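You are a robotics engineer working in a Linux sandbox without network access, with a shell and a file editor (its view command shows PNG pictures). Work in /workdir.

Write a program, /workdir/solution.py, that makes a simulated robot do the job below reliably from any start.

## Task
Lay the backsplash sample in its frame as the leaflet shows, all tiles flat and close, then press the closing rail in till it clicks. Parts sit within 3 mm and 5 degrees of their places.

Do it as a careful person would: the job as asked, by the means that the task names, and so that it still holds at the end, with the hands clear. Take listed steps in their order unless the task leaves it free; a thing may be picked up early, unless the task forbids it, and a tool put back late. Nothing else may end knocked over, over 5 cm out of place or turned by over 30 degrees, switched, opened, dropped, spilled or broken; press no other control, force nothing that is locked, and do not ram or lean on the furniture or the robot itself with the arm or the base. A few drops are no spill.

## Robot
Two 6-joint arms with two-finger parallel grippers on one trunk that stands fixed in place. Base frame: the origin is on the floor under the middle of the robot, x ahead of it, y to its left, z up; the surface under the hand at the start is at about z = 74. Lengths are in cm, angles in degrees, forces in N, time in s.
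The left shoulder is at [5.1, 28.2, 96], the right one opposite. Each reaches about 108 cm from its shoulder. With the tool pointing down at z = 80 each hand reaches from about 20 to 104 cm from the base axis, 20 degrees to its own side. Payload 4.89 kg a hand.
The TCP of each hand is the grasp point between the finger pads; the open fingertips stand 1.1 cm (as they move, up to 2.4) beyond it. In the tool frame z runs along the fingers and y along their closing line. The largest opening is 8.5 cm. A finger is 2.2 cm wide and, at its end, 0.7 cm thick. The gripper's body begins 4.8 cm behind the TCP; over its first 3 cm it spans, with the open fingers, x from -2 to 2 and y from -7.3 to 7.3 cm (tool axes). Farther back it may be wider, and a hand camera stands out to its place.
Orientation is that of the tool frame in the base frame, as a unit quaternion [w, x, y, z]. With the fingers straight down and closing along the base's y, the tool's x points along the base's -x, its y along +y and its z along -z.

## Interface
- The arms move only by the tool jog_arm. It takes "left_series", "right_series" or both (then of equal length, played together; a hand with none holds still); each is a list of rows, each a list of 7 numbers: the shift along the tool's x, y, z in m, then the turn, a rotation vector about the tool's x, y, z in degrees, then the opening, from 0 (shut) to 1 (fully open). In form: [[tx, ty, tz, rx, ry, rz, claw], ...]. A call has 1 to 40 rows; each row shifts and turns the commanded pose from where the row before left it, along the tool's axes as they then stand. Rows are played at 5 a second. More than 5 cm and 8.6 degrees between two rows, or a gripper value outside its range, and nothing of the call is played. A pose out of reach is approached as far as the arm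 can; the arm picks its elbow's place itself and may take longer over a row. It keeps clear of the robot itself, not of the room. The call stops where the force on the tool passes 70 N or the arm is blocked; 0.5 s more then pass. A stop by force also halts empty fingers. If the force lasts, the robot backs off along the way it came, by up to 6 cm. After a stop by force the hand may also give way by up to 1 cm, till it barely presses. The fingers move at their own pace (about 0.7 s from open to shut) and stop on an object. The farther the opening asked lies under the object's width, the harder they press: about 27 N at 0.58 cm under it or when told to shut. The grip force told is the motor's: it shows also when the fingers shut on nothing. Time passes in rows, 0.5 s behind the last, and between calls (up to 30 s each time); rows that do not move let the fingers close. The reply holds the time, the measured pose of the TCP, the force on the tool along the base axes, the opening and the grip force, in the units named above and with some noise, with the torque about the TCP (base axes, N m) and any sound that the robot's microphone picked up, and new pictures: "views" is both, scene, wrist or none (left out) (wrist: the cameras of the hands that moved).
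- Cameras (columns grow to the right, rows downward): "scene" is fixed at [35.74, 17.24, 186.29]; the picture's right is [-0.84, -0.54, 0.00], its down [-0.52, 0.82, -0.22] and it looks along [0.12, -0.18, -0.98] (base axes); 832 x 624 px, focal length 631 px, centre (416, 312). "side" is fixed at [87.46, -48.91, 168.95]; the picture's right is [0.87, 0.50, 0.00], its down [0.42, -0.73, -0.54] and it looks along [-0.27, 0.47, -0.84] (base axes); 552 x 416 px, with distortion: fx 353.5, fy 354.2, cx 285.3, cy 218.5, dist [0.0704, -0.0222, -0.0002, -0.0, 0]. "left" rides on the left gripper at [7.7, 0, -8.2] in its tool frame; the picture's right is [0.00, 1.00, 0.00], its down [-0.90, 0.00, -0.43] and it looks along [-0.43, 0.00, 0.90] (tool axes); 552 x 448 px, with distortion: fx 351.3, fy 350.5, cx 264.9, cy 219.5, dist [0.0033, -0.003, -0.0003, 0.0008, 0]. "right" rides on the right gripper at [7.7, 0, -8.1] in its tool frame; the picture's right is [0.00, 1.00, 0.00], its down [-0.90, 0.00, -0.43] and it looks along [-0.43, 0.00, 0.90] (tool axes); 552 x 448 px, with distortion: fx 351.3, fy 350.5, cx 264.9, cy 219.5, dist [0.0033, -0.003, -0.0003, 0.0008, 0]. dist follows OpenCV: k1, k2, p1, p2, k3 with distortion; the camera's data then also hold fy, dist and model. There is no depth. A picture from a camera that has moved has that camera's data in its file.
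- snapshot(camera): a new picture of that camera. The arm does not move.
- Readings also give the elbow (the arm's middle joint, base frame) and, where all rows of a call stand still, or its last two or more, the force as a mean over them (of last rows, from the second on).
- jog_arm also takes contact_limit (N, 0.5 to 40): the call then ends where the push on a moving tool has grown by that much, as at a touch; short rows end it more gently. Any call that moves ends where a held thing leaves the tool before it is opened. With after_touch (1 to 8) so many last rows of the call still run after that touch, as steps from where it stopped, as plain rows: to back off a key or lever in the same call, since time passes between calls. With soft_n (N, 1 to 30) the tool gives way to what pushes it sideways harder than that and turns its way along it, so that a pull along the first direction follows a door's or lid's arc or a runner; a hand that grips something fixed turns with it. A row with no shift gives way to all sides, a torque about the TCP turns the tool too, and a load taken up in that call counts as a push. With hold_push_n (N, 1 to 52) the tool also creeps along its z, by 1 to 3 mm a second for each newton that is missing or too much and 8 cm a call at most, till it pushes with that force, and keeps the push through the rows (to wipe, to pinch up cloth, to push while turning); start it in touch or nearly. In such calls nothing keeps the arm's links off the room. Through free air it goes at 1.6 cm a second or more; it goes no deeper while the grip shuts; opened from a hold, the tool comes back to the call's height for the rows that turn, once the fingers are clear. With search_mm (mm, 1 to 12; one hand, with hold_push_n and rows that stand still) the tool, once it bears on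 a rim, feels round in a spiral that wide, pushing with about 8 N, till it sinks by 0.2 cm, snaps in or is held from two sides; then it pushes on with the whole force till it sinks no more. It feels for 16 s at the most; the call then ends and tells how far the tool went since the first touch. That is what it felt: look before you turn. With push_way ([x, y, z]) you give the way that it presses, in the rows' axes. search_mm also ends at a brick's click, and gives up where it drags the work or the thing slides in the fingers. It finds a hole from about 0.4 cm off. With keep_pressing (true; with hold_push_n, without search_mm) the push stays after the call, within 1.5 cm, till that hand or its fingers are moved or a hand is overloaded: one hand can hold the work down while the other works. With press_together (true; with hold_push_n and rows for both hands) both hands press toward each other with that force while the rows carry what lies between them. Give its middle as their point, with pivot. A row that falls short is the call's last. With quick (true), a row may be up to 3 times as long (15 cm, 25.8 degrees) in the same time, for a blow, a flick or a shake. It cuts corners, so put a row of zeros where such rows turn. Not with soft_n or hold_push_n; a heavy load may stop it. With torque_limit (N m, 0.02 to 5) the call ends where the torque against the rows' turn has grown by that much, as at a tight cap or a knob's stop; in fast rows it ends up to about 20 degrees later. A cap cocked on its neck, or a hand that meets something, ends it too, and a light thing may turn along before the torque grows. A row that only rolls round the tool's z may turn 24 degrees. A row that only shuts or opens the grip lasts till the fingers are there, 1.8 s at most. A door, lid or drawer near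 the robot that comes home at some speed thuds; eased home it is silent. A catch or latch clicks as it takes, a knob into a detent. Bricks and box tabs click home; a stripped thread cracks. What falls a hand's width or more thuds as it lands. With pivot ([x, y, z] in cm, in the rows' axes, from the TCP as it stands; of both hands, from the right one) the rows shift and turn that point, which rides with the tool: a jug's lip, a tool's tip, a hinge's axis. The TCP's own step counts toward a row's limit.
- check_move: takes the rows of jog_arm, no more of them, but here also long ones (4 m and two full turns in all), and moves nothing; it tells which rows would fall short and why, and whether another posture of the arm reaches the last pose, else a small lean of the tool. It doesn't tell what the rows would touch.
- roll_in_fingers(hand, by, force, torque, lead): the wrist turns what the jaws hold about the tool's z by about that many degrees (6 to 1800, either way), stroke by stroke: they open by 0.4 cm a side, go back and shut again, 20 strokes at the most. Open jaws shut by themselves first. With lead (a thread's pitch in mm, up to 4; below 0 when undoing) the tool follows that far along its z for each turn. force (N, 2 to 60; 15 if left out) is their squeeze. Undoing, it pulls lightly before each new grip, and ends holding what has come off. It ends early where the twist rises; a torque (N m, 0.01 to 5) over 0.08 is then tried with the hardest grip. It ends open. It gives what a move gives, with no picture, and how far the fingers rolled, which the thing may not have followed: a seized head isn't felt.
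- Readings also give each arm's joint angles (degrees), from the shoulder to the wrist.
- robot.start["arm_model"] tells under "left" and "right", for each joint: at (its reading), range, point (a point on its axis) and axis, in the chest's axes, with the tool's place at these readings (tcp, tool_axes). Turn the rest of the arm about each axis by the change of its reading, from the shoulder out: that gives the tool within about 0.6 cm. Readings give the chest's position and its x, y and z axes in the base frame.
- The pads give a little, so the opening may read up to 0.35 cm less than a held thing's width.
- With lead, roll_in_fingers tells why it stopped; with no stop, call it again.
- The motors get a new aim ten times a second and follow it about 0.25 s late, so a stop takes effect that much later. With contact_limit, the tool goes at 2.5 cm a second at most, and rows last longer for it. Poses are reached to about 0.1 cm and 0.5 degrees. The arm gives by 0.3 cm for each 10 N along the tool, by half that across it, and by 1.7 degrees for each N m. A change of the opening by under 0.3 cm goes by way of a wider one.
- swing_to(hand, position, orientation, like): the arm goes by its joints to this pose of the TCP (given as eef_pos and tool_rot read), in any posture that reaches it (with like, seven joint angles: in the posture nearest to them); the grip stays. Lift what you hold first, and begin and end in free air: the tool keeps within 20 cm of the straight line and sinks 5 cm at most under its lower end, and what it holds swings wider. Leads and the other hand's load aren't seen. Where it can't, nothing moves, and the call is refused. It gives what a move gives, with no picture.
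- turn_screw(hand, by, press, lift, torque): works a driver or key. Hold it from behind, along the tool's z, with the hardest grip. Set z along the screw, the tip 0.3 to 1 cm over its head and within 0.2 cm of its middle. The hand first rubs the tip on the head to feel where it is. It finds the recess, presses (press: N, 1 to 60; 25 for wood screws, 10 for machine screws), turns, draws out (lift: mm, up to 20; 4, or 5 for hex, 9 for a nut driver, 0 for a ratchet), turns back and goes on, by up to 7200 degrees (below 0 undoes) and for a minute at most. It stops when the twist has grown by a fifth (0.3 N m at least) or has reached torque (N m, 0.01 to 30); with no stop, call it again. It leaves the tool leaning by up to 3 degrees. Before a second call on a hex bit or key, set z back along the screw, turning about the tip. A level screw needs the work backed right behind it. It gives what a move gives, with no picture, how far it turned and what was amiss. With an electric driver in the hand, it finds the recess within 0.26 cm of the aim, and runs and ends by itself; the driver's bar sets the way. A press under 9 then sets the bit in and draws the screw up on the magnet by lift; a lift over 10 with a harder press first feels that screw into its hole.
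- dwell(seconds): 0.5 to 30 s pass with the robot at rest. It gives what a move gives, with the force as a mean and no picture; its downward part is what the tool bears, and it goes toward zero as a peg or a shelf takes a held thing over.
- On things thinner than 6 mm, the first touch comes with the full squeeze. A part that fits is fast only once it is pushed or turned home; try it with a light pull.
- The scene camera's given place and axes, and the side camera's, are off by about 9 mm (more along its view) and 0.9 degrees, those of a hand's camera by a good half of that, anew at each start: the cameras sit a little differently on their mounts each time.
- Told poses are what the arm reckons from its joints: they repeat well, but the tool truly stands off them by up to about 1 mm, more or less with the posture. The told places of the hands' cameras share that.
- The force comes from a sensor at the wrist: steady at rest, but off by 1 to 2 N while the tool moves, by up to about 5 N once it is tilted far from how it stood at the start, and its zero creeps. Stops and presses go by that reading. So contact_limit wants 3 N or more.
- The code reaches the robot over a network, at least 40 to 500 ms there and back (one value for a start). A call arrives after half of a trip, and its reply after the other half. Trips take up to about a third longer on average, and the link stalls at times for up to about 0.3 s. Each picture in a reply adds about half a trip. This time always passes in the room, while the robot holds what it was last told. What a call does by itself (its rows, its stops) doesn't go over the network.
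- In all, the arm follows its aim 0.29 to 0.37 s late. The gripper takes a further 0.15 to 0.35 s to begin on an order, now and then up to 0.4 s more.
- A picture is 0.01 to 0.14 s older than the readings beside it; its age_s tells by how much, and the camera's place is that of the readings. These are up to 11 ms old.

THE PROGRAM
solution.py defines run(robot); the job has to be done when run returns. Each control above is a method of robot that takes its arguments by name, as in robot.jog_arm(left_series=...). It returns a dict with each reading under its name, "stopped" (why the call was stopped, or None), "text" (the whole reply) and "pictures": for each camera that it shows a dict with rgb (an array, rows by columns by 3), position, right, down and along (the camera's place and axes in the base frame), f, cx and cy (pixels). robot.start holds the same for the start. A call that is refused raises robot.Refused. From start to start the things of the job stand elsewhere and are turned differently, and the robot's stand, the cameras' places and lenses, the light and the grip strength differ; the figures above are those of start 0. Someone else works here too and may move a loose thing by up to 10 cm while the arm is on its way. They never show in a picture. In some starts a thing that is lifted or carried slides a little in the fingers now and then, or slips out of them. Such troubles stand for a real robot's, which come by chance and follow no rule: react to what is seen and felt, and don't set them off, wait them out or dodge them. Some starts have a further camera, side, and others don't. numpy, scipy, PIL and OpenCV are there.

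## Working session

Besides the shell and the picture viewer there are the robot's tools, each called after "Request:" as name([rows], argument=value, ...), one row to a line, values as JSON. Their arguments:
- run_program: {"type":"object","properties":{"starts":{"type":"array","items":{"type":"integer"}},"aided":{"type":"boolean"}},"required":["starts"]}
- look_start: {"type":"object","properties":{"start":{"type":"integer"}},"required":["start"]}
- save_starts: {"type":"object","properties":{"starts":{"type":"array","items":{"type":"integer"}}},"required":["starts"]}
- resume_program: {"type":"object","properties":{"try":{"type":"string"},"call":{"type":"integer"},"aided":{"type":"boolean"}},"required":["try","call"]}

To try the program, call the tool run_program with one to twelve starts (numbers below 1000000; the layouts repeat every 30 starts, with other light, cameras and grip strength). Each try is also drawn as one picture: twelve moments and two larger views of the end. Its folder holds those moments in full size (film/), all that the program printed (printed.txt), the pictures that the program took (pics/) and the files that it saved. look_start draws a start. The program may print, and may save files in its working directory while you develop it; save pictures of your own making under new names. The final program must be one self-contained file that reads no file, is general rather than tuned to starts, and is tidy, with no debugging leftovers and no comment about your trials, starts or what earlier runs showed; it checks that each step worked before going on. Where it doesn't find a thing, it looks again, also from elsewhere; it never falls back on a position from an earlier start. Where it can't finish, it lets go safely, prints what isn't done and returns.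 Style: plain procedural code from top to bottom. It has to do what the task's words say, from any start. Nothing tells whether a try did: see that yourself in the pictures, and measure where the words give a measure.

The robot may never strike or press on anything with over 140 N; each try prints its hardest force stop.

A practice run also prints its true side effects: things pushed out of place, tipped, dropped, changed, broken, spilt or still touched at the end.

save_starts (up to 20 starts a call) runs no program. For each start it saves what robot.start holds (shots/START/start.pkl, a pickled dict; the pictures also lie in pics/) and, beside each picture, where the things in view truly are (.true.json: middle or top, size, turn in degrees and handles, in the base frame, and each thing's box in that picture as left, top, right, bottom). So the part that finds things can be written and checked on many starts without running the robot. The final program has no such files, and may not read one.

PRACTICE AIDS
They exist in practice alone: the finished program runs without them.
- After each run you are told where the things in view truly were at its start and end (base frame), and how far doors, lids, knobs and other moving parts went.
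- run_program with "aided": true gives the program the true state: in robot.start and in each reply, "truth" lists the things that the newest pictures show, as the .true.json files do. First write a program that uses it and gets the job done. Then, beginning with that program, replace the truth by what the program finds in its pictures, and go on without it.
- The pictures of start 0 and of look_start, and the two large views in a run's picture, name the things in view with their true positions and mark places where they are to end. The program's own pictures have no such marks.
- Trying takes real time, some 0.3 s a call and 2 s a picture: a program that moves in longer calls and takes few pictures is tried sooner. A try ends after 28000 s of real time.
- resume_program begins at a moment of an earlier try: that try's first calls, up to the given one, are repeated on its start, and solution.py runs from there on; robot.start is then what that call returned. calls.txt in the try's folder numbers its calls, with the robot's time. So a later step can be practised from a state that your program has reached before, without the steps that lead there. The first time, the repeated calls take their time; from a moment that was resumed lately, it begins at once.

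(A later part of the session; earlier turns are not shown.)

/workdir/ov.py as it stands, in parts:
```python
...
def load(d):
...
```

```bash
cd /workdir && cat src/e_tiles.py src/f_rail.py src/g_run.py dev_tail.py build.sh
```

```text
# ---------------------------------------------------------------- picking up

TIP_GAP = 0.2
LOOK_HEIGHT = 7.0
CARRY = WALL_TOP + 2.3


def obstacles(job, but=None):
    """The frame and all known parts, as (boxes, pose)."""
    return ([(FRAME, job.frame)] + [(body_of(part.kind), job.frame @ part.pose) for part in job.laid]
            + [(body_of(part.kind), part.pose) for part in job.loose if part is not but])


def finger_room(things, tool, opening):
    """The least level distance from the fingers to things that stand as high as their tips."""
    tip = tip_depth(opening)
    points = apply(tool, [(x, side * (opening / 2 + out), tip - up) for x in (-1.1, 0, 1.1) for side in (-1, 1)
                          for out, up in ((0, 0), (0.7, 0), (1.3, 0.8))])
    gaps = [np.where(apply(np.linalg.inv(pose), points)[:, 2] < box[1, 2], distance_to(points, pose, box), 9).min()
            for boxes, pose in things for box in boxes]
    return min(gaps)


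def grip_on(kind, turn=0, along=0, lean=0):
    """The tool's pose in a part's axes when it grips the part across its width."""
    _, width, top = SIZE[kind]
    tip = top - (0.8 if kind == "rail" else 1.0)
    height = tip + tip_depth(width) * np.cos(np.radians(lean)) + 1.1 * abs(np.sin(np.radians(lean)))
    back = (height - top + 0.5) * np.tan(np.radians(lean))
    return flat_pose(0, 0, 0, turn) @ tool_down((along - back, 0, height), 0, lean)


def choose_grip(job, part, target):
    """The best hand, grip and opening for a part that is to go to target, or None."""
    length, width, _ = SIZE[part.kind]
    things = obstacles(job, part)
    delivers = {hand: posture(hand, tool_down(target[:3, 3] + (0, 0, 6), 0))[0] < ARM_FARTHEST for hand in HANDS}
    options = []
    for turn in range(0, 360, 90 if length == width else 180):
        for lean in (0, 12, -12, 24, -24):
            for along in (0, 0.2 * length, -0.2 * length):
                grip = grip_on(part.kind, turn, along, lean)
                tool = part.pose @ grip
                hands = [hand for hand in HANDS if reachable(hand, tool, moved(tool, (0, 0, -LOOK_HEIGHT, 0, 0, 0)))]
                gap = next((gap for gap in (2.0, 1.2, 0.6) if finger_room(things, tool, width + gap) > gap / 6), 0)
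                for hand in hands if gap else ():
                    stretch, _, roll = posture(hand, tool)
                    cost = (crowding(job, [tool]) + 4 * abs(lean) + 15 * abs(along) - 20 * gap + abs(roll) / 20
                            + stretch / 2 - 60 * delivers[hand])
                    options.append((cost, hand, grip, width + gap))
    return min(options, key=lambda option: option[0])[1:] if options else None


def refit_part(job, view, part):
    """The part's pose in a close picture, or None if it is not where it was."""
    body, others = body_of(part.kind), obstacles(job, part)
    steps = step_grid((0, 1.0, 0.1), (1, 1.0, 0.1), (5, 8, 1))
    pose = search_pose([view], body, part.pose, steps, others, TINT[part.kind])
    pose, support = fit_pose([view], body, pose, (0.5, 0.5, 0, 0, 0, 3), others=others, tint=TINT[part.kind])
    note("refit", part.kind, step_between(part.pose, pose)[[0, 1, 5]], colour_of([view], part.kind, pose), support=support, view=view, fits=[(body, pose)])
    return pose if share_found(support) > 0.45 else None


def holds(job, hand, kind):
    return -0.3 < job.reading[hand + "_width"] - SIZE[kind][1] < 0.2


def pick_up(job, part, target):
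    """Grip a loose part and lift it. False if it was not there or the grip failed."""
    choice = choose_grip(job, part, target)
    if choice is None:
        return False
    hand, grip, opening = choice
    take_turn(job, hand)
    back = (5, 0, -19, 0, 0, 0) if part.kind == "rail" else (0, 0, -LOOK_HEIGHT, 0, 0, 0)
    if travel(job, hand, moved(part.pose @ grip, back), opening):
        return False
    pose = refit_part(job, look(job, hand), part)
    if pose is None:
        return False
    part.pose = pose
    move(job, hand, moved(pose @ grip, (0, 0, -2.0, 0, 0, 0)))
    if not feel(job, hand, pose @ grip, 5.0, 0.3):
        set_fingers(job, hand, 0)
        note("gripped", part.kind, job.reading[hand + "_width"], job.reading[hand + "_grip_force"], step_between(pose @ grip, where(job, hand)))
        if holds(job, hand, part.kind):
            error = step_between(pose @ grip, where(job, hand)) * (1, 0, 1, 0, 1, 0)
            job.held = SimpleNamespace(kind=part.kind, hand=hand, pose=np.linalg.inv(moved(grip, error)))
            job.loose = [other for other in job.loose if other is not part]
            rise(job, hand, max(TABLE + CARRY - pose[2, 3], 2), 1.0)
            return True
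        set_fingers(job, hand, opening)
    move(job, hand, moved(job.aim[hand], (0, 0, -LOOK_HEIGHT, 0, 0, 0)))
    return False


def held_pose(job):
    return where(job, job.held.hand) @ job.held.pose


def let_go(job, gap=0.55):
    hand = job.held.hand
    set_fingers(job, hand, SIZE[job.held.kind][1] + gap)
    job.held = None
    rise(job, hand, 2.0, 0.7)


# ---------------------------------------------------------------- laying tiles

# The leaflet's rows from the label on, each from left to right.
PATTERN = (("stone", "stone"), ("black", "amber"), ("slate", "black"), ("copper", "pearl"),
           ("square", "stone", "square"), ("stone", "stone"))
JOINT = 0.035
BEHIND = 1.8


def places():
    """Each tile in laying order: its kind, its pose in the frame, and whether it closes its row."""
    result, v = [], FIELD
    for row in PATTERN:
        u, width = -FIELD, SIZE[row[0]][1]
        v -= JOINT + width
        for index, kind in enumerate(row):
            length, last = SIZE[kind][0], index == len(row) - 1
            middle = FIELD - length / 2 if last else u + length / 2
            result.append(SimpleNamespace(kind=kind, pose=flat_pose(middle, v + width / 2, FLOOR, 0), last=last))
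            u += length
    return result


def refit_frame(job, view, others):
    """Follow the frame in a picture. False if it is not where it was."""
    pose = search_pose([view], FRAME, job.frame, step_grid((0, 0.5, 0.05), (1, 0.5, 0.05), (5, 1.5, 0.5)), others)
    pose, support = fit_pose([view], FRAME, pose, (0.1, 0.1, 0, 0, 0, 0.5), (4, 3, 2), others)
    note("frame", step_between(job.frame, pose)[[0, 1, 5]], support=support, view=view, fits=[(FRAME, pose)], others=others, before=job.frame)
    if share_found(support) > 0.5:
        job.frame = pose
    return share_found(support) > 0.5


def refit_held(job, view):
    """Measure how the part sits in the fingers."""
    held, body = job.held, body_of(job.held.kind)
    pose = view["tool"] @ held.pose
    pose, support = fit_pose([view], body, pose, (0.1, 0.02, 0.05, 0.1, 0.5, 0.2), (4, 3, 2))
    note("held", held.kind, step_between(view["tool"] @ held.pose, pose), true_step(held.kind, view["tool"] @ held.pose), support=support, view=view, fits=[(body, view["tool"] @ held.pose)])
    return True


def set_in(job, place):
    """Put the held tile on the frame's floor, a finger's room behind its place and against the side it abuts.
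    The tile that closes a wide row dips one end first and is levelled once that end touches the wall."""
    held, hand = job.held, job.held.hand
    length, width, _ = SIZE[held.kind]
    side = 1 if place.last else -1
    tight = place.last and width > BEHIND
    dip, height = (np.degrees(0.65 / length), WALL_TOP - FLOOR - 0.45) if tight else (0, 0.45)

    def tool_at(gap, height, dip, turn):
        end = shifted(place.pose, (side * (length / 2 - gap), -BEHIND, height)) @ make_pose(turn=(0, side * dip, 0))
        return job.frame @ end @ flat_pose(-side * length / 2, 0, 0, turn) @ np.linalg.inv(held.pose)

    def facing(turn):
        return tool_at(0, 0, 0, turn)[:3, 0] @ job.frame[:3, 0] * side

    turns = [turn for turn in range(0, 360, 90 if length == width else 180)
             if abs(facing(turn)) > 0.7 and reachable(hand, tool_at(0.5, CARRY - FLOOR, dip, turn))]
    if not turns:
        return None
    turn = max(turns, key=facing)
    for attempt in range(3):
        travel(job, hand, tool_at(0.5, CARRY - FLOOR, 0, turn), pace=3.0)
        view = look(job, hand)
        if not holds(job, hand, held.kind) or not refit_held(job, view):
            return None
        if not refit_frame(job, view, obstacles(job)[1:] + [(body_of(held.kind), held_pose(job))]):
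            return None
        move(job, hand, tool_at(0.5, WALL_TOP - FLOOR + 0.7, dip, turn), 0.7)
        if feel(job, hand, tool_at(0.5, height, dip, turn), 4.0, 0.2):
            note("early", step_between(tool_at(0, 0, 0, turn) @ held.pose, held_pose(job)))
            rise(job, hand, 2.0)
            continue
        touched = feel(job, hand, tool_at(-0.25, height, dip, turn), 3.5, 0.06)
        gap = 0.02 + side * (tool_at(0, height, dip, turn) - job.aim[hand])[:3, 3] @ job.frame[:3, 0]
        note("nudged", gap, bool(touched), job.reading[hand + "_wrist_force"])
        stopped = tight and feel(job, hand, tool_at(gap, height - 0.1, 0, turn), 5.0, 0.06)
        if not stopped:
            feel(job, hand, tool_at(gap, -0.3, 0, turn), 4.0, 0.12)
        lying = np.linalg.inv(job.frame) @ held_pose(job)
        note("landed", lying[:3, 3] - place.pose[:3, 3], bool(stopped), bool(job.reading["stopped"]), job.reading[hand + "_wrist_force"])
        if lying[2, 3] < FLOOR + 0.3:
            let_go(job)
            return flat_pose(*lying[:2, 3], FLOOR, 0)
        rise(job, hand, 2.0)
    return None


def push_home(job, hand, place, lying):
    """Push a tile from behind, with the edges of both fingers, up to the row before it."""
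    length, width, _ = SIZE[place.kind]
    opening = min(length - 3.8, 7.0)

    def tool_at(v, height, turn):
        return job.frame @ tool_down((lying[0, 3], v - width / 2 - 1.1, FLOOR + height + tip_depth(opening)), turn)

    start, end = lying[1, 3] - 0.5, place.pose[1, 3]
    turns = [turn for turn in (90, -90) if reachable(hand, tool_at(start, 2.2, turn), tool_at(end, 0, turn))]
    if not turns:
        return False
    turn = min(turns, key=lambda turn: crowding(job, [tool_at(start, 0, turn), tool_at(end, 0, turn)]) - turn / 90)
    move(job, hand, tool_at(start, 2.2, turn), opening=opening)
    if not feel(job, hand, tool_at(start, 0.3, turn), 5.0, 0.3):
        for _ in range(3):
            short = (tool_at(end, 0.3, turn) - where(job, hand))[:3, 3] @ job.frame[:3, 1]
            note("push", short, bool(job.reading["stopped"]), job.reading[hand + "_wrist_force"])
            if short < 0.04 or feel(job, hand, shifted(job.aim[hand], short * job.frame[:3, 1]), 9.0, 0.2):
                break
        note("pushed", step_between(tool_at(end, 0.3, turn), where(job, hand)), bool(job.reading["stopped"]), job.reading[hand + "_wrist_force"])
        move(job, hand, shifted(job.aim[hand], -0.4 * job.frame[:3, 1]))
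    rise(job, hand, 3.0)
    return True


def check_tile(job, hand, place):
    view = look_at(job, hand, apply(job.frame, place.pose[:3, 3] * (0.5, 0.6, 1)), 28)
    body = body_of(place.kind)
    refit_frame(job, view, obstacles(job)[1:] + [(body, job.frame @ place.pose)])
    pose, support = fit_pose([view], body, job.frame @ place.pose, (0.2, 0.2, 0, 0, 0, 2), (4, 3, 2), obstacles(job))
    note("check", place.kind, step_between(job.frame @ place.pose, pose)[[0, 1, 5]], true_step(place.kind, job.frame @ place.pose), support=support, view=view, fits=[(body, pose)], place=place, laid=list(job.laid), frame=job.frame)
    return True


def lay_tile(job, place):
    for attempt in range(4):
        target = job.frame @ place.pose
        parts = [part for part in job.loose if part.kind == place.kind]
        if parts and pick_up(job, min(parts, key=lambda part: np.linalg.norm((part.pose - target)[:2, 3])), target):
            hand = job.held.hand
            lying = set_in(job, place)
            if lying is not None:
                push_home(job, hand, place, lying)
                check_tile(job, hand, place)
                job.laid.append(place)
                return True
            if holds(job, hand, place.kind):
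                return False
            note("dropped", place.kind, where(job, hand)[:3, 3], job.reading["stopped"])
            job.held = None
        take_stock(job, survey(job))
    return False


def take_stock(job, views):
    wanted = [place.kind for place in places()[len(job.laid):]] + ["rail"]
    job.loose = find_parts(job, views, wanted)
    map_room(job, views)


# ---------------------------------------------------------------- the closing rail

RAIL_PLACE = flat_pose(0, -11.5, FLOOR, 0)


def fit_rail(job):
    parts = [part for part in job.loose if part.kind == "rail"]
    if not parts or not pick_up(job, parts[0], job.frame @ RAIL_PLACE):
        return False
    held, hand = job.held, job.held.hand
    rise(job, hand, 1.0)

    def tool_at(height, turn):
        return job.frame @ shifted(RAIL_PLACE, (0, 0, height)) @ flat_pose(0, 0, 0, turn) @ np.linalg.inv(held.pose)

    turn = min((0, 180), key=lambda turn: abs(posture(hand, tool_at(4, turn))[2]))
    travel(job, hand, tool_at(4.5, turn), pace=3.0)
    view = look(job, hand)
    refit_held(job, view)
    refit_frame(job, view, obstacles(job)[1:] + [(body_of("rail"), held_pose(job))])
    move(job, hand, tool_at(2.0, turn), 0.7)
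    feel(job, hand, tool_at(0.3, turn), 5.0, 0.1)
    note("rail landed", step_between(tool_at(0, turn) @ held.pose, held_pose(job)), job.reading["stopped"])
    look(job, hand)
    return True


# ---------------------------------------------------------------- the job

def run(robot):
    start = robot.start
    job = SimpleNamespace(robot=robot, reading=start, frame=None, room=None, held=None, loose=[], laid=[],
                          aim={hand: tool_pose(start, hand) for hand in HANDS},
                          claw={hand: 1.0 for hand in HANDS},
                          mounts={hand: told_mount(start, hand) for hand in HANDS})
    for hand in HANDS:
        rise(job, hand, TABLE + 36 - job.aim[hand][2, 3], 4.0)
    views = survey(job)
    job.frame = find_frame(views)
    for hand in HANDS[::-1]:
        calibrate_hand(job, hand, views)
    take_stock(job, views)
    for place in places():
        if not lay_tile(job, place):
            print("Not done:", place.kind)
            return
    fit_rail(job)


# ================================================================ development wrapper
import pickle, traceback, time
np.set_printoptions(precision=2, suppress=True, linewidth=220)
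DEV = SimpleNamespace(calls=[], notes=[], truth=[], job=None, t=0)
def kind_of(n):
    return {'stone tile': 'stone', 'square stone tile': 'square', 'closing rail': 'rail'}.get(n, n.split()[0] if 'strip' in n else n)
def note(*a, support=None, view=None, **k):
    s = '' if support is None else ' sup %.2f ' % share_found(support) + ' '.join('%d:%d/%d' % (e, g, n) for e, (g, n) in support.items())
    line_ = '#%d t%.0f ' % (len(DEV.calls), DEV.t) + ' '.join(str(np.round(x, 2)) if isinstance(x, (float, np.ndarray)) else str(x) for x in a) + s
    DEV.notes.append(dict(text=line_, call=None if view is None else view['call'], mounts=dict(DEV.job.mounts) if DEV.job else None, **k))
class Spy:
    def __init__(s, robot): s.r = robot; s.start = robot.start; s.Refused = robot.Refused; s.keep('start', {}, robot.start)
    def keep(s, name, kw, r):
        DEV.t = r['t']
        DEV.calls.append(dict({k: v for k, v in r.items() if k != 'pictures'}, name=name, kw=kw, pictures={c: {k: v for k, v in p.items() if k != 'rgb'} for c, p in r['pictures'].items()}))
        for t in r.get('truth', []):
            if len(DEV.calls) < 40 and not any(o['name'] == t['name'] and np.hypot(*(np.array(o['centre']) - t['centre'])[:2]) < 1 for o in DEV.truth): DEV.truth.append(t)
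        return r
    def __getattr__(s, name): return lambda **kw: s.keep(name, kw, getattr(s.r, name)(**kw))
_look = look
def look(job, hand):
    DEV.job = job; v = _look(job, hand); v['call'] = len(DEV.calls) - 1; return v
def true_step(kind, pose):
    T = [t for t in DEV.calls[-1].get('truth', []) if kind_of(t['name']) == kind]
    if not T: return ''
    c = apply(pose, (0, 0, SIZE[kind][2] / 2)); t = min(T, key=lambda t: np.linalg.norm(c - t['centre']))
    return 'true%s y%.1f tilt%s' % (np.round((t['centre'] - c) @ pose[:3, :3], 2), wrap(t['yaw'] - yaw_of(pose), 90), t['tilt'])
_run = run
def run(robot):
    try: _run(Spy(robot))
    except Exception: print(traceback.format_exc()[-600:])
    finally:
        open('notes.txt', 'w').write('\n'.join(n['text'] for n in DEV.notes) + '\n')
        pickle.dump((DEV.calls, DEV.notes, DEV.truth), open('log.pkl', 'wb'))
#!/bin/bash
cat src/[a-y]_*.py > main.py
if [ "$1" = final ]; then cp main.py solution.py; else cat main.py dev_tail.py > solution.py; fi
```

```bash
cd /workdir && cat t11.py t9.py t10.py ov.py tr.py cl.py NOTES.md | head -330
```

```text
from t10 import *
def blue_pixels(view):
    log, seen = view["log"][::2, ::2], unhidden(view)[::2, ::2] > 0.99
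    red, blueness = log[..., 0], log[..., 2] - log[..., 0]
    typical = seen & (blueness >= np.percentile(blueness[seen], 75))
    blue = seen & (blueness > 0.45 * max(np.median(blueness[typical]), 0.2)) & (red < np.median(red[typical]) + 0.35)
    return ndimage.binary_opening(blue, iterations=2)
def surface_heights(view, partners):
    camera = camera_of(view)
    rows, columns = np.mgrid[:view["log"].shape[0]:2, :view["log"].shape[1]:2]
    rays = np.stack([(columns - view["centre"][0]) / view["focal"][0], (rows - view["centre"][1]) / view["focal"][1],
                     np.ones(rows.shape)], -1) @ camera[:3, :3].T
    rays /= -rays[..., 2:]
    heights = np.arange(TABLE, TABLE + 30, 0.6)
    pictures = [np.where(unhidden(other)[..., None] > 0, cv2.GaussianBlur(other["log"], (0, 0), 1.2), np.nan) for other in [view] + partners]
    own = pictures[0][::2, ::2]
    costs = []
    for z in heights:
        points = camera[:3, 3] + rays * (camera[2, 3] - z)
        gaps = [sample(log, project(other, points)) - own for other, log in zip(partners, pictures[1:])]
        if not costs:
            gains = [np.nanmedian(gap, (0, 1)) for gap in gaps]
        gaps = [cv2.blur(np.fmin(np.abs(gap - gain).max(-1), 0.3), (5, 5)) for gap, gain in zip(gaps, gains)]
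        costs.append(np.sort(gaps, 0)[:2].mean(0))
    costs = np.array(costs)
    least = costs.min(0)
    top = np.where(costs < 1.3 * least + 0.005, heights[:, None, None], 0).max(0)
    return cv2.dilate(np.where(least < 0.06, top, 999).astype('f'), np.ones((3, 3)))
if __name__=='__main__':
    ims=[]
    for d in sys.argv[1:]:
        svy,high,F,T=data(d); t0=time.time()
        V=svy+high; tops=[np.where(blue_pixels(v),TABLE,999).astype('f') for v in V]
        for k in range(12):
            if V[k]['hand']=='left': continue
            tops[k]=np.minimum(tops[k],surface_heights(V[k],[h for h in V if h is not V[k] and h['hand']==V[k]['hand']]))
        H=carve(V,tops); H[bare_table(V,table_grid(LOW,HIGH,1.))&False]=0
        ims.append(paint(H,T)[:,280:]); print(time.time()-t0)
    sheet(ims,3,1)
from sv import *
import time
def data(d):
    calls,notes,T,view=load(d); m=notes[-1]['mounts']
    svy=[view(i,m) for i in notes[0]['svy']]; high=[view(i,m) for i in notes[1]['high']]
    return svy,high,notes[-1]['frame'],T
LOW,HIGH=(24,-70),(110,70)
def surface_heights(view, partners):
    """For every other pixel, the greatest height at which it matches pictures taken a little to the side."""
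    camera = camera_of(view)
    rows, columns = np.mgrid[:view["log"].shape[0]:2, :view["log"].shape[1]:2]
    rays = np.stack([(columns - view["centre"][0]) / view["focal"][0], (rows - view["centre"][1]) / view["focal"][1],
                     np.ones(rows.shape)], -1) @ camera[:3, :3].T
    rays /= -rays[..., 2:]
    heights = np.arange(TABLE - 0.5, TABLE + 30, 0.7)
    pictures = [(other, cv2.GaussianBlur(other["log"], (0, 0), 1), unhidden(other)) for other in [view] + partners]
    costs = []
    for z in heights:
        points = camera[:3, 3] + rays * (camera[2, 3] - z)
        seen = [(sample(log, pixels), sample(mask, pixels) > 0.99) for other, log, mask in pictures for pixels in [project(other, points)]]
        if not costs:
            gains = [np.median((log - seen[0][0])[mask & seen[0][1]], 0) for log, mask in seen[1:]]
        cost = sum(np.where(mask & seen[0][1], np.minimum(np.abs(log - gain - seen[0][0]).max(-1), 0.3), 0.1)
                   for (log, mask), gain in zip(seen[1:], gains))
        costs.append(cv2.blur(cost.astype('f'), (5, 5)) / len(partners))
    costs = np.array(costs)
    least = costs.min(0)
    top = np.where(costs < 1.3 * least + 0.005, heights[:, None, None], 0).max(0)
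    return np.where(least < 0.06, top, 999).astype('f'), least
if __name__=='__main__':
    ims=[]
    for d in sys.argv[1:]:
        svy,high,F,T=data(d); t0=time.time()
        for k in (2,):
            best,least=surface_heights(high[k],[h for j,h in enumerate(high[:3]) if j!=k])
            c=cv2.applyColorMap(np.uint8(np.clip((best-73)*7.3,0,255)),cv2.COLORMAP_TURBO)[:,:,::-1]*(best<900)[...,None]
            l=cv2.applyColorMap(np.uint8(np.clip(least*2000,0,255)),cv2.COLORMAP_TURBO)[:,:,::-1]
            ims+=[draw(high[k],[]),cv2.resize(c,None,fx=2,fy=2,interpolation=0),cv2.resize(l,None,fx=2,fy=2,interpolation=0)]
        print(time.time()-t0)
    sheet(ims,3,0.8)
from t9 import *
def bare_pixels(view):
    """Which pixels show bare table: blue, or grey where a shadow falls."""
    log, seen = view["log"][::2, ::2], unhidden(view)[::2, ::2] > 0.99
    red, blueness = log[..., 0], log[..., 2] - log[..., 0]
    typical = seen & (blueness >= np.percentile(blueness[seen], 75))
    blueness = blueness / max(np.median(blueness[typical]), 0.2)
    dark = red < np.median(red[typical]) + 0.2
    return ndimage.binary_opening(seen & ((dark & (blueness > -0.15)) | (blueness > 0.5)), iterations=2)
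def carve(views, tops):
    grid = table_grid(LOW, HIGH, 1.0); H=np.full(grid.shape[:2],30.)
    for z in range(29,-1,-1):
        points=np.concatenate([grid,np.full(grid.shape[:2]+(1,),TABLE+z+.5)],-1)
        for v,t in zip(views,tops):
            s=cv2.remap(t,(project(v,points)/2).astype('f'),None,cv2.INTER_NEAREST,borderValue=999)
            H[s<TABLE+z+.5]=z
    return H
def paint(H,T):
    c=cv2.applyColorMap(np.uint8(np.clip(H*8.5,0,255)),cv2.COLORMAP_TURBO)[:,:,::-1]
    c=cv2.resize(c,None,fx=5,fy=5,interpolation=0).copy()
    for t in T:
        p=flat_pose(*t['centre'][:2],0,t['yaw']); a,b=t['size'][0]/2,t['size'][1]/2
        if 'stile' in t['name']: b=.95
        P=apply(p,[(a,b,0),(a,-b,0),(-a,-b,0),(-a,b,0)])[:,:2]
        cv2.polylines(c,[np.int32((P-LOW+.5)[:,::-1]*5)],True,(255,255,255),1)
    return c[::-1,::-1]
if __name__=='__main__':
    ims=[]
    for d in sys.argv[1:]:
        svy,high,F,T=data(d); t0=time.time()
        V=svy+high; tops=[np.where(bare_pixels(v),TABLE,999).astype('f') for v in V]
        ims.append(paint(carve(V,tops),T))
        for k in range(6):
            g=high[k//3*3:k//3*3+3]
            tops[6+k]=np.minimum(tops[6+k],cv2.dilate(surface_heights(high[k],[h for h in g if h is not high[k]])[0],np.ones((3,3))))
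        ims.append(paint(carve(V,tops),T)); print(time.time()-t0)
    sheet(ims,2,1)
"""ov.py RUN PATTERN [cols] [scale] : overlays of notes whose text matches"""
import sys,re,pickle,glob
from main import *
from show import sheet
np.set_printoptions(precision=2,suppress=True,linewidth=200)
def load(d):
    d=d if d.startswith('runs/') else 'runs/'+d
    calls,notes,T=pickle.load(open(d+'/log.pkl','rb'))
    files=[f for f in sorted(glob.glob(d+'/pics/*.png')) if '/000_' not in f]; idx=[i for i,c in enumerate(calls) if i and c['pictures']]; files=dict(zip(idx[::-1],files[::-1]))
    def view(i,mounts):
        r=dict(calls[i]); h=[c for c in r['pictures'] if c in HANDS][0]
        rgb=cv2.imread(files[i])[:,:,::-1]
        r['pictures']={h:dict(r['pictures'][h],rgb=rgb)}
        v=make_view(r,h,dict(mounts)); v['rgb']=rgb; v['call']=i
        return v
    return calls,notes,T,view
def draw(v,fits,others=(),up=1,gain=True,text=''):
    im=v['rgb'].astype('f')
    if gain: im=255*(im/255)**0.75
    im=cv2.resize(im.astype(np.uint8),None,fx=up,fy=up,interpolation=cv2.INTER_CUBIC)
    m=cv2.resize(unhidden(v),im.shape[1::-1]); cs,_=cv2.findContours((m<.5).astype(np.uint8),cv2.RETR_LIST,cv2.CHAIN_APPROX_SIMPLE); cv2.drawContours(im,cs,-1,(255,255,0),1)
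    for (b,p),c in zip(fits,[(0,255,0),(255,0,255),(0,255,255),(255,0,0)]*5):
        pts,_,_=outline_points(v,b if hasattr(b,'boxes') else make_shape(b),p,others)
        if len(pts):
            for x,y in (project(v,apply(p,pts))+.5)*up-.5: cv2.circle(im,(int(x*16),int(y*16)),16,c,-1,cv2.LINE_AA,4)
    cv2.putText(im,text,(4,16),0,.5,(255,255,255),1)
    return im
if __name__=='__main__':
    ims=[]
    for d in sys.argv[1].split(','):
        calls,notes,T,view=load(d); by={}
        for n in notes:
            if n['call'] is not None and re.search(sys.argv[2],n['text']): by.setdefault(n['call'],[]).append(n)
        for c,ns in by.items():
            ims.append(draw(view(c,ns[0]['mounts']),sum([n.get('fits',[]) for n in ns],[]),sum([list(n.get('others',[])) for n in ns],[]),text=d[-7:]+' '+ns[0]['text'][:40]))
    sheet(ims[:12],int(sys.argv[3]) if len(sys.argv)>3 else 3,float(sys.argv[4]) if len(sys.argv)>4 else 1)
"""tr.py RUN : after each check, the true place error of the tile (true frame axes) and my frame's error"""
from ov import *
from t2 import kind_of
calls,notes,T,view=load(sys.argv[1]); F=None
for n in notes:
    if 'place' in n:
        t=calls[n['call']].get('truth',[]); f=[x for x in t if x['name']=='sample frame']
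        if not f: continue
        f=f[0]; y=notes[0]['frame']; F=flat_pose(*f['centre'][:2],74,f['yaw']+np.clip(wrap(yaw_of(y)-f['yaw']),-.5,.5))
        p=n['place']; c=[(apply(np.linalg.inv(F),x['centre'])-p.pose[:3,3])[:2] for x in t if kind_of(x['name'])==p.kind]
        print(n['call'],p.kind.ljust(7),'true',min(c,key=np.linalg.norm) if c else '','frame',f['centre'][:2],f['yaw'],'mine',step_between(F,n['frame'])[[0,1,5]])
from ov import *
calls,notes,T,view=load(sys.argv[1])
for i in range(int(sys.argv[2]),min(int(sys.argv[3])+1,len(calls))):
    c=calls[i]; k=[k for k in c['kw'] if 'series' in k][0]; h=k[:-7]
    extra=[l for l in c['text'].split('\n') if not re.match(r'(t:|left|right|chest)',l)]
    print(i,c['t'],h[0],len(c['kw'][k]),{a:b for a,b in c['kw'].items() if a not in(k,'views')} or '',c[h+'_eef_pos'],'y%.1f'%yaw_of(tool_pose(c,h)),'F',c[h+'_wrist_force'],'w',c[h+'_width'],c[h+'_grip_force'],'PIC' if c['pictures'] else '',c['stopped'] or '',' '.join(extra) if not c['stopped'] else '')
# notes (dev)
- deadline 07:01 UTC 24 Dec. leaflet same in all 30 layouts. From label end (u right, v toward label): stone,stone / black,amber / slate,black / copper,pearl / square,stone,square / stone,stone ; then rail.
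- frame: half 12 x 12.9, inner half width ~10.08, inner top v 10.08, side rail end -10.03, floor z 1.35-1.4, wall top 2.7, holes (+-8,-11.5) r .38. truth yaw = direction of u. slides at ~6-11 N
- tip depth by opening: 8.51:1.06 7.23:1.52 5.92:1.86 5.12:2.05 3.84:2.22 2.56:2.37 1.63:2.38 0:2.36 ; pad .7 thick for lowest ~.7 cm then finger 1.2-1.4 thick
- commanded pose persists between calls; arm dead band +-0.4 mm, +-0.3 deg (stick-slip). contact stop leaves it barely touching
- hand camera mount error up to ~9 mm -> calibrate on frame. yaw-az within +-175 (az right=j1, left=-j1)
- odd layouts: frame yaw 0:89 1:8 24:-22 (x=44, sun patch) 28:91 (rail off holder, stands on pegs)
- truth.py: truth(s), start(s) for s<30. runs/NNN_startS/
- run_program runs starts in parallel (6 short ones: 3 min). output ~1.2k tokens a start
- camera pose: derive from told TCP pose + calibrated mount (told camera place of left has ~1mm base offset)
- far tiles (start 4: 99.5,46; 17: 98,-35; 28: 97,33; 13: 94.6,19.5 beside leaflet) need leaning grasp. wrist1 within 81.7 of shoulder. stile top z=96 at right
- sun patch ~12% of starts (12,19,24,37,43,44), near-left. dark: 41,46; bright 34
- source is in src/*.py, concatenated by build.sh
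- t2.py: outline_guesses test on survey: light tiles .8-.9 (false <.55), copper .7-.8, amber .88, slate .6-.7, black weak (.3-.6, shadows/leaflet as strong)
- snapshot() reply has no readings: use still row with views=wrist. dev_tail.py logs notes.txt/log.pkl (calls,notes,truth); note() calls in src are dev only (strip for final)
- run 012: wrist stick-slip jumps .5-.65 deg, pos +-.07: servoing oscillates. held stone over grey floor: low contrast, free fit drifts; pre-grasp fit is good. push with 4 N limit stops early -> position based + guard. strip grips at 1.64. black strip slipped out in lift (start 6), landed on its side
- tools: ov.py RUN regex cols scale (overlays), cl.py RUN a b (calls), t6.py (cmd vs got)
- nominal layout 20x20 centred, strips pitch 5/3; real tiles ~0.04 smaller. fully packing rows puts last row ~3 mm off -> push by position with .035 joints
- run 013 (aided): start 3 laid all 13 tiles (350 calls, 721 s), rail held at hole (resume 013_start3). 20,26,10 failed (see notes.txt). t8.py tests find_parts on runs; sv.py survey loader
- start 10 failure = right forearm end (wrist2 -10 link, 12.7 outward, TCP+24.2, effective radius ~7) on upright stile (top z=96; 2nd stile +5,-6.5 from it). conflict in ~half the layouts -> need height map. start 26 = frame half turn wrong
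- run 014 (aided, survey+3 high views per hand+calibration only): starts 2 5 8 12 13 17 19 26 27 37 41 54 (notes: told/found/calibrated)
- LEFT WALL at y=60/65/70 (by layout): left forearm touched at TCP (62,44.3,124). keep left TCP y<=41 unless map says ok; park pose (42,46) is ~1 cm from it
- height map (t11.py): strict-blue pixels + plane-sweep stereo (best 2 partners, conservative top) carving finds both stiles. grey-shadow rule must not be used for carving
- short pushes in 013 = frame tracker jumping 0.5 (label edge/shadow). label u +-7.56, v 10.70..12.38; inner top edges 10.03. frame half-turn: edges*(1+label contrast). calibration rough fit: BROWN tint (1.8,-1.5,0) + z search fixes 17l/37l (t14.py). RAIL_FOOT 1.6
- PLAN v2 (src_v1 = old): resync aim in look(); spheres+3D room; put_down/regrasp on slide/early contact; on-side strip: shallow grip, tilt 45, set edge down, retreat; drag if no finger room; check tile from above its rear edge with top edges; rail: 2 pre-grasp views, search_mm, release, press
```

View /workdir/start0/pics/000_scene.png

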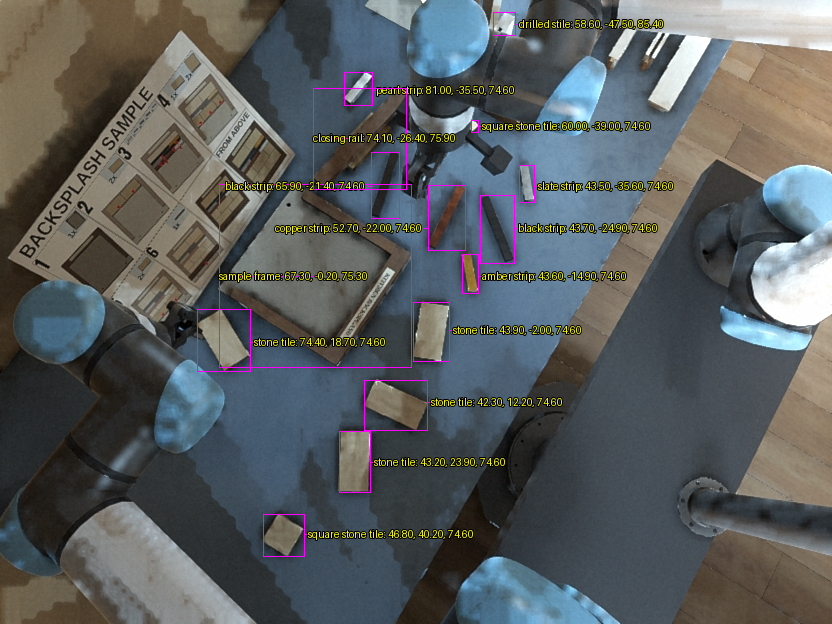

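```bash
cd /workdir && ls runs; ls runs/012_start6 runs/012_start6/pics | head -40; cat runs/012_start6/notes.txt | cut -c1-200 | tail -12; cat show.py truth.py sv.py t8.py
```

```text
003_start24
004_start22
005_start22
006_start22
007_start0
007_start1
007_start13
007_start24
007_start28
007_start4
010_start20
010_start6
011_start20
011_start6
012_start20
012_start6
013_start10
013_start20
013_start26
013_start3
014_start12
014_start13
014_start17
014_start19
014_start2
014_start26
014_start27
014_start37
014_start41
014_start5
014_start54
014_start8
runs/012_start6:
calls.txt
film
film.png
log.pkl
notes.txt
pics
printed.txt
solution.py

runs/012_start6/pics:
000_left.json
000_left.png
000_right.json
000_right.png
000_scene.json
000_scene.png
000_side.json
000_side.png
006_left.json
006_left.png
009_left.json
009_left.png
011_left.json
011_left.png
016_right.json
016_right.png
018_right.json
018_right.png
021_right.json
021_right.png
024_right.json
024_right.png
026_right.json
026_right.png
029_right.json
029_right.png
032_right.json
032_right.png
036_left.json
#73 t147 home 0.0 [ 0.09  0.06  0.04  0.04 -0.22  0.03]
#75 t151 landed [-0.02 -0.07  1.06 -0.11  0.18  0.03] stopped in row 8 (left hand): the force on the tool changed by as much as was asked; the commanded pose now lies on the row's line, as far along a
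#77 t154 held stone [ 0.    0.   -0.    0.04  0.02 -0.01] sup 0.99 1:19/19 3:20/21 5:21/21 6:16/16 11:1/1
#77 t154 frame [-0.02 -0.    0.    0.05] sup 0.75 5:64/64 11:1/1 12:12/14 15:26/26 17:1/9 23:1/1 39:7/7 41:8/56 42:57/57
#78 t155 home 0.9 [-0.05  0.   -0.03 -0.25  0.04 -0.04]
#79 t156 home 0.45 [-0.02 -0.01  0.   -0.25  0.04 -0.04]
#80 t158 home 0.0 [ 0.03  0.01  0.04  0.16 -0.03 -0.04]
#81 t162 landed [-0.04  0.02 -0.15 -0.08  0.05 -0.04] stopped in row 17 (left hand): the force on the tool changed by as much as was asked; the commanded pose now lies on the row's line, as far along 
#86 t174 pushed [ 0.38 -0.04 -0.08  0.   -0.    0.13] stopped in row 13 (left hand): the force on the tool changed by as much as was asked; the commanded pose now lies on the row's line, as far along 
#89 t179 frame [-0.04 -0.49 -0.01 -0.  ] sup 0.83 15:19/26 18:0/2 27:0/3 29:6/10 40:31/35 43:42/42
#89 t179 check stone [ 0.04  0.19 -0.14] sup 1.00 0:24/24 6:1/1
#92 t187 refit black [ 0.02 -0.06  0.51] sup 0.87 1:25/32 3:32/32 4:3/3 7:0/2
import pickle,cv2,numpy as np,sys
def sheet(ims,cols,scale=1,name='pics/a.png'):
    ims=[cv2.resize(np.ascontiguousarray(i),None,fx=scale,fy=scale,interpolation=cv2.INTER_AREA) for i in ims]
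    while len(ims)%cols: ims.append(np.zeros_like(ims[0]))
    cv2.imwrite(name,np.vstack([np.hstack(ims[i:i+cols]) for i in range(0,len(ims),cols)])[:,:,::-1])
import json,glob,pickle
def truth(s):
    out=[]
    for f in sorted(glob.glob(f'shots/{s}/pics/*.true.json')):
        for t in json.load(open(f))['things']:
            if not any(o['name']==t['name'] and o['centre']==t['centre'] for o in out): out.append(t)
    return out
def start(s): return pickle.load(open(f'shots/{s}/start.pkl','rb'))
"""survey data loader: surveys() yields name, views, frame, truth"""
from ov import *
import t1,truth,os
from t2 import kind_of
def survey_of(d):
    if '007_' in d:
        T,log,mounts,V=t1.loadrun(d); mounts.update(pickle.load(open(d+'/mounts.pkl','rb')))
        views=V('survey','left')+V('survey','right')
    else:
        calls,notes,T,view=load(d); n=[n for n in notes if 'views' in n]
        if not n: return None
        views=[view(i,n[0]['mounts']) for i in n[0]['views']]
    s=int(d.split('start')[1])
    if not T: T=truth.truth(s%30)
    f=[t for t in T if t['name']=='sample frame'][0]
    return views,flat_pose(*f['centre'][:2],74,f['yaw']),T
def label(T,p):
    near=[t for t in T if np.hypot(*(np.array(t['centre'][:2])-p[:2,3]))<1.2]
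    return kind_of(near[0]['name']) if near else '(%.0f,%.0f)'%tuple(p[:2,3])
from sv import *
import main,time
ALL=['stone']*5+['square']*2+['black']*2+['copper','amber','slate','pearl','rail']
N={}
main.note=lambda *a,**k:N.update(k)
for d in sys.argv[1:]:
    r=survey_of(d)
    if r is None: continue
    views,F,T=r; job=SimpleNamespace(frame=F); t0=time.time()
    parts=find_parts(job,views,ALL)
    bad=[(p.kind,label(T,p.pose),round(p.score,2)) for p in parts if label(T,p.pose)!=p.kind]
    miss=[(kind_of(t['name']),t['centre'][:2]) for t in T if kind_of(t['name']) in SIZE and not any(np.hypot(*(p.pose[:2,3]-t['centre'][:2]))<1.2 for p in parts)]
    false=sorted([(round(float(p.score),2),p.kind,label(T,p.pose)) for p in N['rated'] if not any(distance_to(p.pose[:3,3],q.pose,body_of(q.kind)[0])<.3 for q in parts) and distance_to(p.pose[:3,3],F,FRAME[0])>0])[::-1][:2]
    w=min(parts,key=lambda p:p.score)
    print(d[5:],len(parts),'weakest',w.kind,'%.2f'%w.score,'bad',bad,'miss',miss,'false',false,'%.0fs'%(time.time()-t0))
```

```bash
cd /workdir && cat > t18.py <<'E'
from ov import *
calls,notes,T,view=load('012_start6')
print([ (i,list(c['pictures'])) for i,c in enumerate(calls) if c['pictures']][-6:])
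for t in calls[-1].get('truth',[])[:3]: print(t)
print([c['stopped'] for c in calls[-6:]])
E
python3 t18.py; tail -c 1500 runs/012_start6/calls.txt; ls runs/012_start6/film; cat shots/0/pics/000_scene.true.json | head -c 1200
```

```text
[(57, ['left']), (63, ['left']), (76, ['left']), (88, ['left']), (91, ['right']), (97, ['right'])]
{'name': 'sample frame', 'centre': [62.6, 4.1, 75.3], 'size': [24.0, 25.8, 2.7], 'yaw': -87.0, 'tilt': 0, 'foot_top_z': [74.0, 76.7]}
{'name': 'stone tile', 'centre': [70.0, -0.6, 76.0], 'size': [10.0, 5.0, 1.2], 'yaw': -88.0, 'tilt': 0, 'foot_top_z': [75.4, 76.6]}
{'name': 'stone tile', 'centre': [46.5, 38.8, 74.6], 'size': [10.0, 5.0, 1.2], 'yaw': -31.0, 'tilt': 0, 'foot_top_z': [74.0, 75.2]}
[None, None, None, 'stopped in row 1 (right hand): the held thing left the tool; the commanded pose is now the measured one', None, None]
g_arm
19 41.1 s jog_arm
20 42.3 s jog_arm
21 45.8 s jog_arm
22 46.9 s jog_arm
23 50.3 s jog_arm
24 51.4 s jog_arm
25 56.6 s jog_arm
26 60.1 s jog_arm
27 61.2 s jog_arm
28 64.6 s jog_arm
29 65.8 s jog_arm
30 69.2 s jog_arm
31 70.4 s jog_arm
32 73.9 s jog_arm
33 75.0 s jog_arm
34 78.9 s jog_arm
35 80.0 s jog_arm
36 81.7 s jog_arm
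37 84.3 s jog_arm
38 86.7 s jog_arm
39 88.8 s jog_arm
40 91.3 s jog_arm
41 92.5 s jog_arm
42 93.8 s jog_arm
43 94.9 s jog_arm
44 96.0 s jog_arm
45 100.4 s jog_arm
46 101.5 s jog_arm
47 104.9 s jog_arm
48 107.2 s jog_arm
49 108.8 s jog_arm
50 112.1 s jog_arm
51 114.4 s jog_arm
52 116.8 s jog_arm
53 117.9 s jog_arm
54 119.8 s jog_arm
55 120.9 s jog_arm
56 123.1 s jog_arm
57 124.2 s jog_arm
58 125.8 s jog_arm
59 128.4 s jog_arm
60 130.7 s jog_arm
61 132.8 s jog_arm
62 135.8 s jog_arm
63 136.8 s jog_arm
64 138.2 s jog_arm
65 139.3 s jog_arm
66 140.4 s jog_arm
67 141.5 s jog_arm
68 142.7 s jog_arm
69 143.9 s jog_arm
70 145.0 s jog_arm
71 146.1 s jog_arm
72 147.3 s jog_arm
73 148.4 s jog_arm
74 150.8 s jog_arm
75 152.7 s jog_arm
76 153.8 s jog_arm
77 155.3 s jog_arm
78 156.4 s jog_arm
79 157.5 s jog_arm
80 162.0 s jog_arm
81 163.9 s jog_arm
82 165.4 s jog_arm
83 168.8 s jog_arm
84 171.2 s jog_arm
85 174.5 s jog_arm
86 175.7 s jog_arm
87 177.7 s jog_arm
88 178.8 s jog_arm
89 182.9 s jog_arm
90 186.3 s jog_arm
91 187.4 s jog_arm
92 189.1 s jog_arm
93 191.6 s jog_arm
94 193.9 s jog_arm
95 196.1 s jog_arm
96 197.0 s jog_arm
97 198.1 s jog_arm
98 202.0 s jog_arm
00_0s.png
01_11s.png
02_28s.png
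03_42s.png
04_65s.png
05_79s.png
06_100s.png
07_114s.png
08_136s.png
09_153s.png
10_183s.png
11_202s.png
{"time_s": 0.0, "things": [{"name": "sample frame", "centre": [67.3, -0.2, 75.3], "size": [24.0, 25.8, 2.7], "yaw": 89.0, "tilt": 0, "foot_top_z": [74.0, 76.7], "box": [219, 184, 411, 367]}, {"name": "stone tile", "centre": [42.3, 12.2, 74.6], "size": [10.0, 5.0, 1.2], "yaw": -173.0, "tilt": 0, "foot_top_z": [74.0, 75.2], "box": [364, 380, 427, 430]}, {"name": "stone tile", "centre": [43.2, 23.9, 74.6], "size": [10.0, 5.0, 1.2], "yaw": -59.0, "tilt": 0, "foot_top_z": [74.0, 75.2], "box": [339, 431, 370, 492]}, {"name": "black strip", "centre": [43.7, -24.9, 74.6], "size": [13.0, 1.6, 1.2], "yaw": 141.0, "tilt": 0, "foot_top_z": [74.0, 75.2], "box": [480, 195, 514, 263]}, {"name": "amber strip", "centre": [43.6, -14.9, 74.6], "size": [7.0, 1.6, 1.2], "yaw": 131.0, "tilt": 0, "foot_top_z": [74.0, 75.2], "box": [462, 254, 478, 293]}, {"name": "slate strip", "centre": [43.5, -35.6, 74.6], "size": [7.0, 1.6, 1.2], "yaw": 129.0, "tilt": 0, "foot_top_z": [74.0, 75.2], "box": [519, 165, 534, 202]}, {"name": "black strip", "centre": [65.9, -21.4, 74.6], "size": [13.0, 1.6, 1.2], "yaw": -74.0, "tilt": 0, "foot_top_z": [74.0, 75.2], "box": [371, 152, 399, 218]}, {"name": "copper strip", "cent
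```

```bash
cd /workdir && cat t14.py t17.py t12.py; sed -n '/^def run/,/^# =====/p' runs/014_start2/solution.py; cat t2.py | head -30
```

```text
from t9 import *
import main
def cases():
    for d in sorted(glob.glob('runs/01[34]_*'))+['runs/012_start6','runs/012_start20']:
        calls,notes,T,view=load(d)
        if not T: T=truth.truth(int(d.split('start')[1])%30)
        f=[t for t in T if t['name']=='sample frame'][0]
        idx=[i for i,c in enumerate(calls) if i and c['pictures']]
        cal=idx[12:20] if '014' in d else idx[6:14]
        for h in HANDS:
            m={h:told_mount([c for c in calls if h in c['pictures']][0],h)}
            V=[view(i,m) for i in cal if h in calls[i]['pictures']]; far=[view(i,m) for i in idx[:6] if h in calls[i]['pictures']]
            for v in V+far: v['mounts']=m
            yield d[5:],h,m,V,far,flat_pose(*f['centre'][:2],74,f['yaw'])
BROWN=(1.8,-1.5,0)
def rough_new(view, pose, others=()):
    pose = search_pose([view], FRAME, pose, step_grid((0, 2.4, 0.15), (1, 2.4, 0.15), (2, 1.0, 0.5), (5, 4, 1)), others, BROWN, 25)
    return fit_pose([view], FRAME, pose, (1, 1, 1, 0.5, 0.5, 2), (8, 6, 4, 3), others, BROWN, 25)
if __name__=='__main__':
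  old=main.fit_frame_roughly
  for d,h,m,V,far,F in cases():
    told=m[h].copy(); out=[]
    for name,f in (('old',old),('new',rough_new)):
        main.fit_frame_roughly=f; m[h]=told.copy()
        pose,s=calibrate(V,moved(F,(.5,-.4,0,0,0,1.5)))
        pose,s2=fit_pose(V+far,FRAME,pose,(0.5,0.5,0,0,0,1,.3,.3,.3,.3,.3,.3),(5,4,3,2,2),margin=8)
        out.append('%.2f %.2f %s %s'%(share_found(s),share_found(s2),step_between(F,pose)[[0,1,5]],step_between(told,m[h])))
    print(d.ljust(11),h[0],' | '.join(out))
from t14 import *
out={}
for d,h,m,V,far,F in cases():
    told=m[h].copy()
    pose,s=calibrate(V,far,moved(F,(.5,-.4,0,0,0,1.5)))
    per=np.array([step_between(pose,fit_pose([v],FRAME_RIMS,pose,(.2,.2,0,0,0,.5),(3,2))[0])[[0,1,5]] for v in V])
    print(d.ljust(11),h[0],'%.2f'%share_found(s),step_between(F,pose)[[0,1,5]],step_between(told,m[h]),np.abs(per).max(0))
    out.setdefault(d,{})[h]=m[h]; out[d]['frame']=pose
pickle.dump(out,open('cal.pkl','wb'))
from t9 import *
def told_views(d):
    calls,notes,T,view=load(d)
    m={}
    for h in HANDS:
        c=[c for c in calls if h in c['pictures']][0]; m[h]=told_mount(c,h)
    idx=[i for i,c in enumerate(calls) if i and c['pictures']][:6]
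    if not T: T=truth.truth(int(d.split('start')[1])%30)
    return [view(i,m) for i in idx],T
def label_seen(view,pose):
    blue=[]
    for us in (np.linspace(-5,5,15),(-11.3,-10.8,-10.3,-9.8,9.8,10.3,10.8,11.3)):
        pixels=project(view,apply(pose,[(u,11.5,WALL_TOP) for u in us]))
        blue.append(sample(view['log'],pixels)[sample(unhidden(view,15),pixels)>.99,2])
    return np.percentile(blue[0],70)-np.median(blue[1]) if min(map(len,blue))>2 else np.nan
for d in sorted(glob.glob('runs/01[34]_*'))+['runs/012_start6']:
    V,T=told_views(d); f=[t for t in T if t['name']=='sample frame'][0]
    out=[]
    for g in frame_guesses(V,table_grid(MAP_LOW,MAP_HIGH,.5)):
        fits=[fit_frame_roughly(v,g) for v in V]
        e=sum(good for p,s in fits for good,_ in s.values()); n=sum(a for p,s in fits for _,a in s.values())
        l=[label_seen(v,p) for v,(p,s) in zip(V,fits)]
        out.append('%4.0f d%.1f e%3d/%3d l%5.2f/%d'%(wrap(yaw_of(g)-f['yaw']),np.hypot(*(g[:2,3]-f['centre'][:2])),e,n,np.nanmedian(l),np.isfinite(l).sum()))
    print(d[5:].ljust(12),' | '.join(out))
def run(robot):
    start = robot.start
    job = SimpleNamespace(robot=robot, reading=start, frame=None, room=None, held=None, loose=[], laid=[],
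                          aim={hand: tool_pose(start, hand) for hand in HANDS},
                          claw={hand: 1.0 for hand in HANDS},
                          mounts={hand: told_mount(start, hand) for hand in HANDS})
    for hand in HANDS:
        rise(job, hand, TABLE + 36 - job.aim[hand][2, 3], 4.0)
    views = survey(job)
    job.frame = find_frame(views)
    for hand in HANDS[::-1]:
        calibrate_hand(job, hand, views)
    take_stock(job, views)
    for place in places():
        if not lay_tile(job, place):
            print("Not done:", place.kind)
            return
    fit_rail(job)

def run(robot):
    start = robot.start
    job = SimpleNamespace(robot=robot, reading=start, frame=None, room=None, held=None, loose=[], laid=[],
                          aim={hand: tool_pose(start, hand) for hand in HANDS},
                          claw={hand: 1.0 for hand in HANDS},
                          mounts={hand: told_mount(start, hand) for hand in HANDS})
    for hand in HANDS:
        rise(job, hand, TABLE + 36 - job.aim[hand][2, 3], 4.0)
    views = survey(job)
    note("told", svy=[v['call'] for v in views])
    high = []
    for hand in HANDS[::-1]:
        take_turn(job, hand)
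        for x, y in ((70, 38), (62, 33), (62, 45)):
            travel(job, hand, tool_down((x, y * side_of(hand), TABLE + 50), 0, -12), FULL_OPENING)
            high.append(look(job, hand))
    job.frame = find_frame(views)
    note("found", high=[v['call'] for v in high], frame=job.frame)
    for hand in HANDS:
        print(calibrate_hand(job, hand, views), end=' ')
    note("calibrated", views=[v['call'] for v in views], frame=job.frame)
    print(job.frame[:2, 3], yaw_of(job.frame))


# ================================================================ development wrapper
def run(robot):
    try: _run(Spy(robot))
    except Exception: print(traceback.format_exc()[-600:])
    finally:
        open('notes.txt', 'w').write('\n'.join(n['text'] for n in DEV.notes) + '\n')
        pickle.dump((DEV.calls, DEV.notes, DEV.truth), open('log.pkl', 'wb'))
from t1 import *
def kind_of(n):
    return {'stone tile':'stone','square stone tile':'square','closing rail':'rail'}.get(n,n.split()[0] if 'strip' in n else n)
if __name__=='__main__':
  for d in sys.argv[1:]:
    T,log,mounts,V=loadrun(d); mounts.update(pickle.load(open(d+'/mounts.pkl','rb')))
    views=V('survey','left')+V('survey','right'); t0=time.time()
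    grid=table_grid((26,-56),(106,58),.25)
    G=outline_guesses(views,grid,['stone','square','black','copper','amber','slate'])
    print(d,time.time()-t0)
    for k,gs in G.items():
        out=[]
        for s,p in gs[:9]:
            near=[t for t in T if np.hypot(*(np.array(t['centre'][:2])-p[:2,3]))<1.2]
            out.append('%.2f:%s'%(s,kind_of(near[0]['name'])+'(%.1f,%.0f)'%(np.hypot(*(np.array(near[0]['centre'][:2])-p[:2,3])),wrap(yaw_of(p)-near[0]['yaw'],90 if k=='square' else 180)) if near else '(%.0f,%.0f)'%tuple(p[:2,3])))
        print('  ',k,' '.join(out))
```

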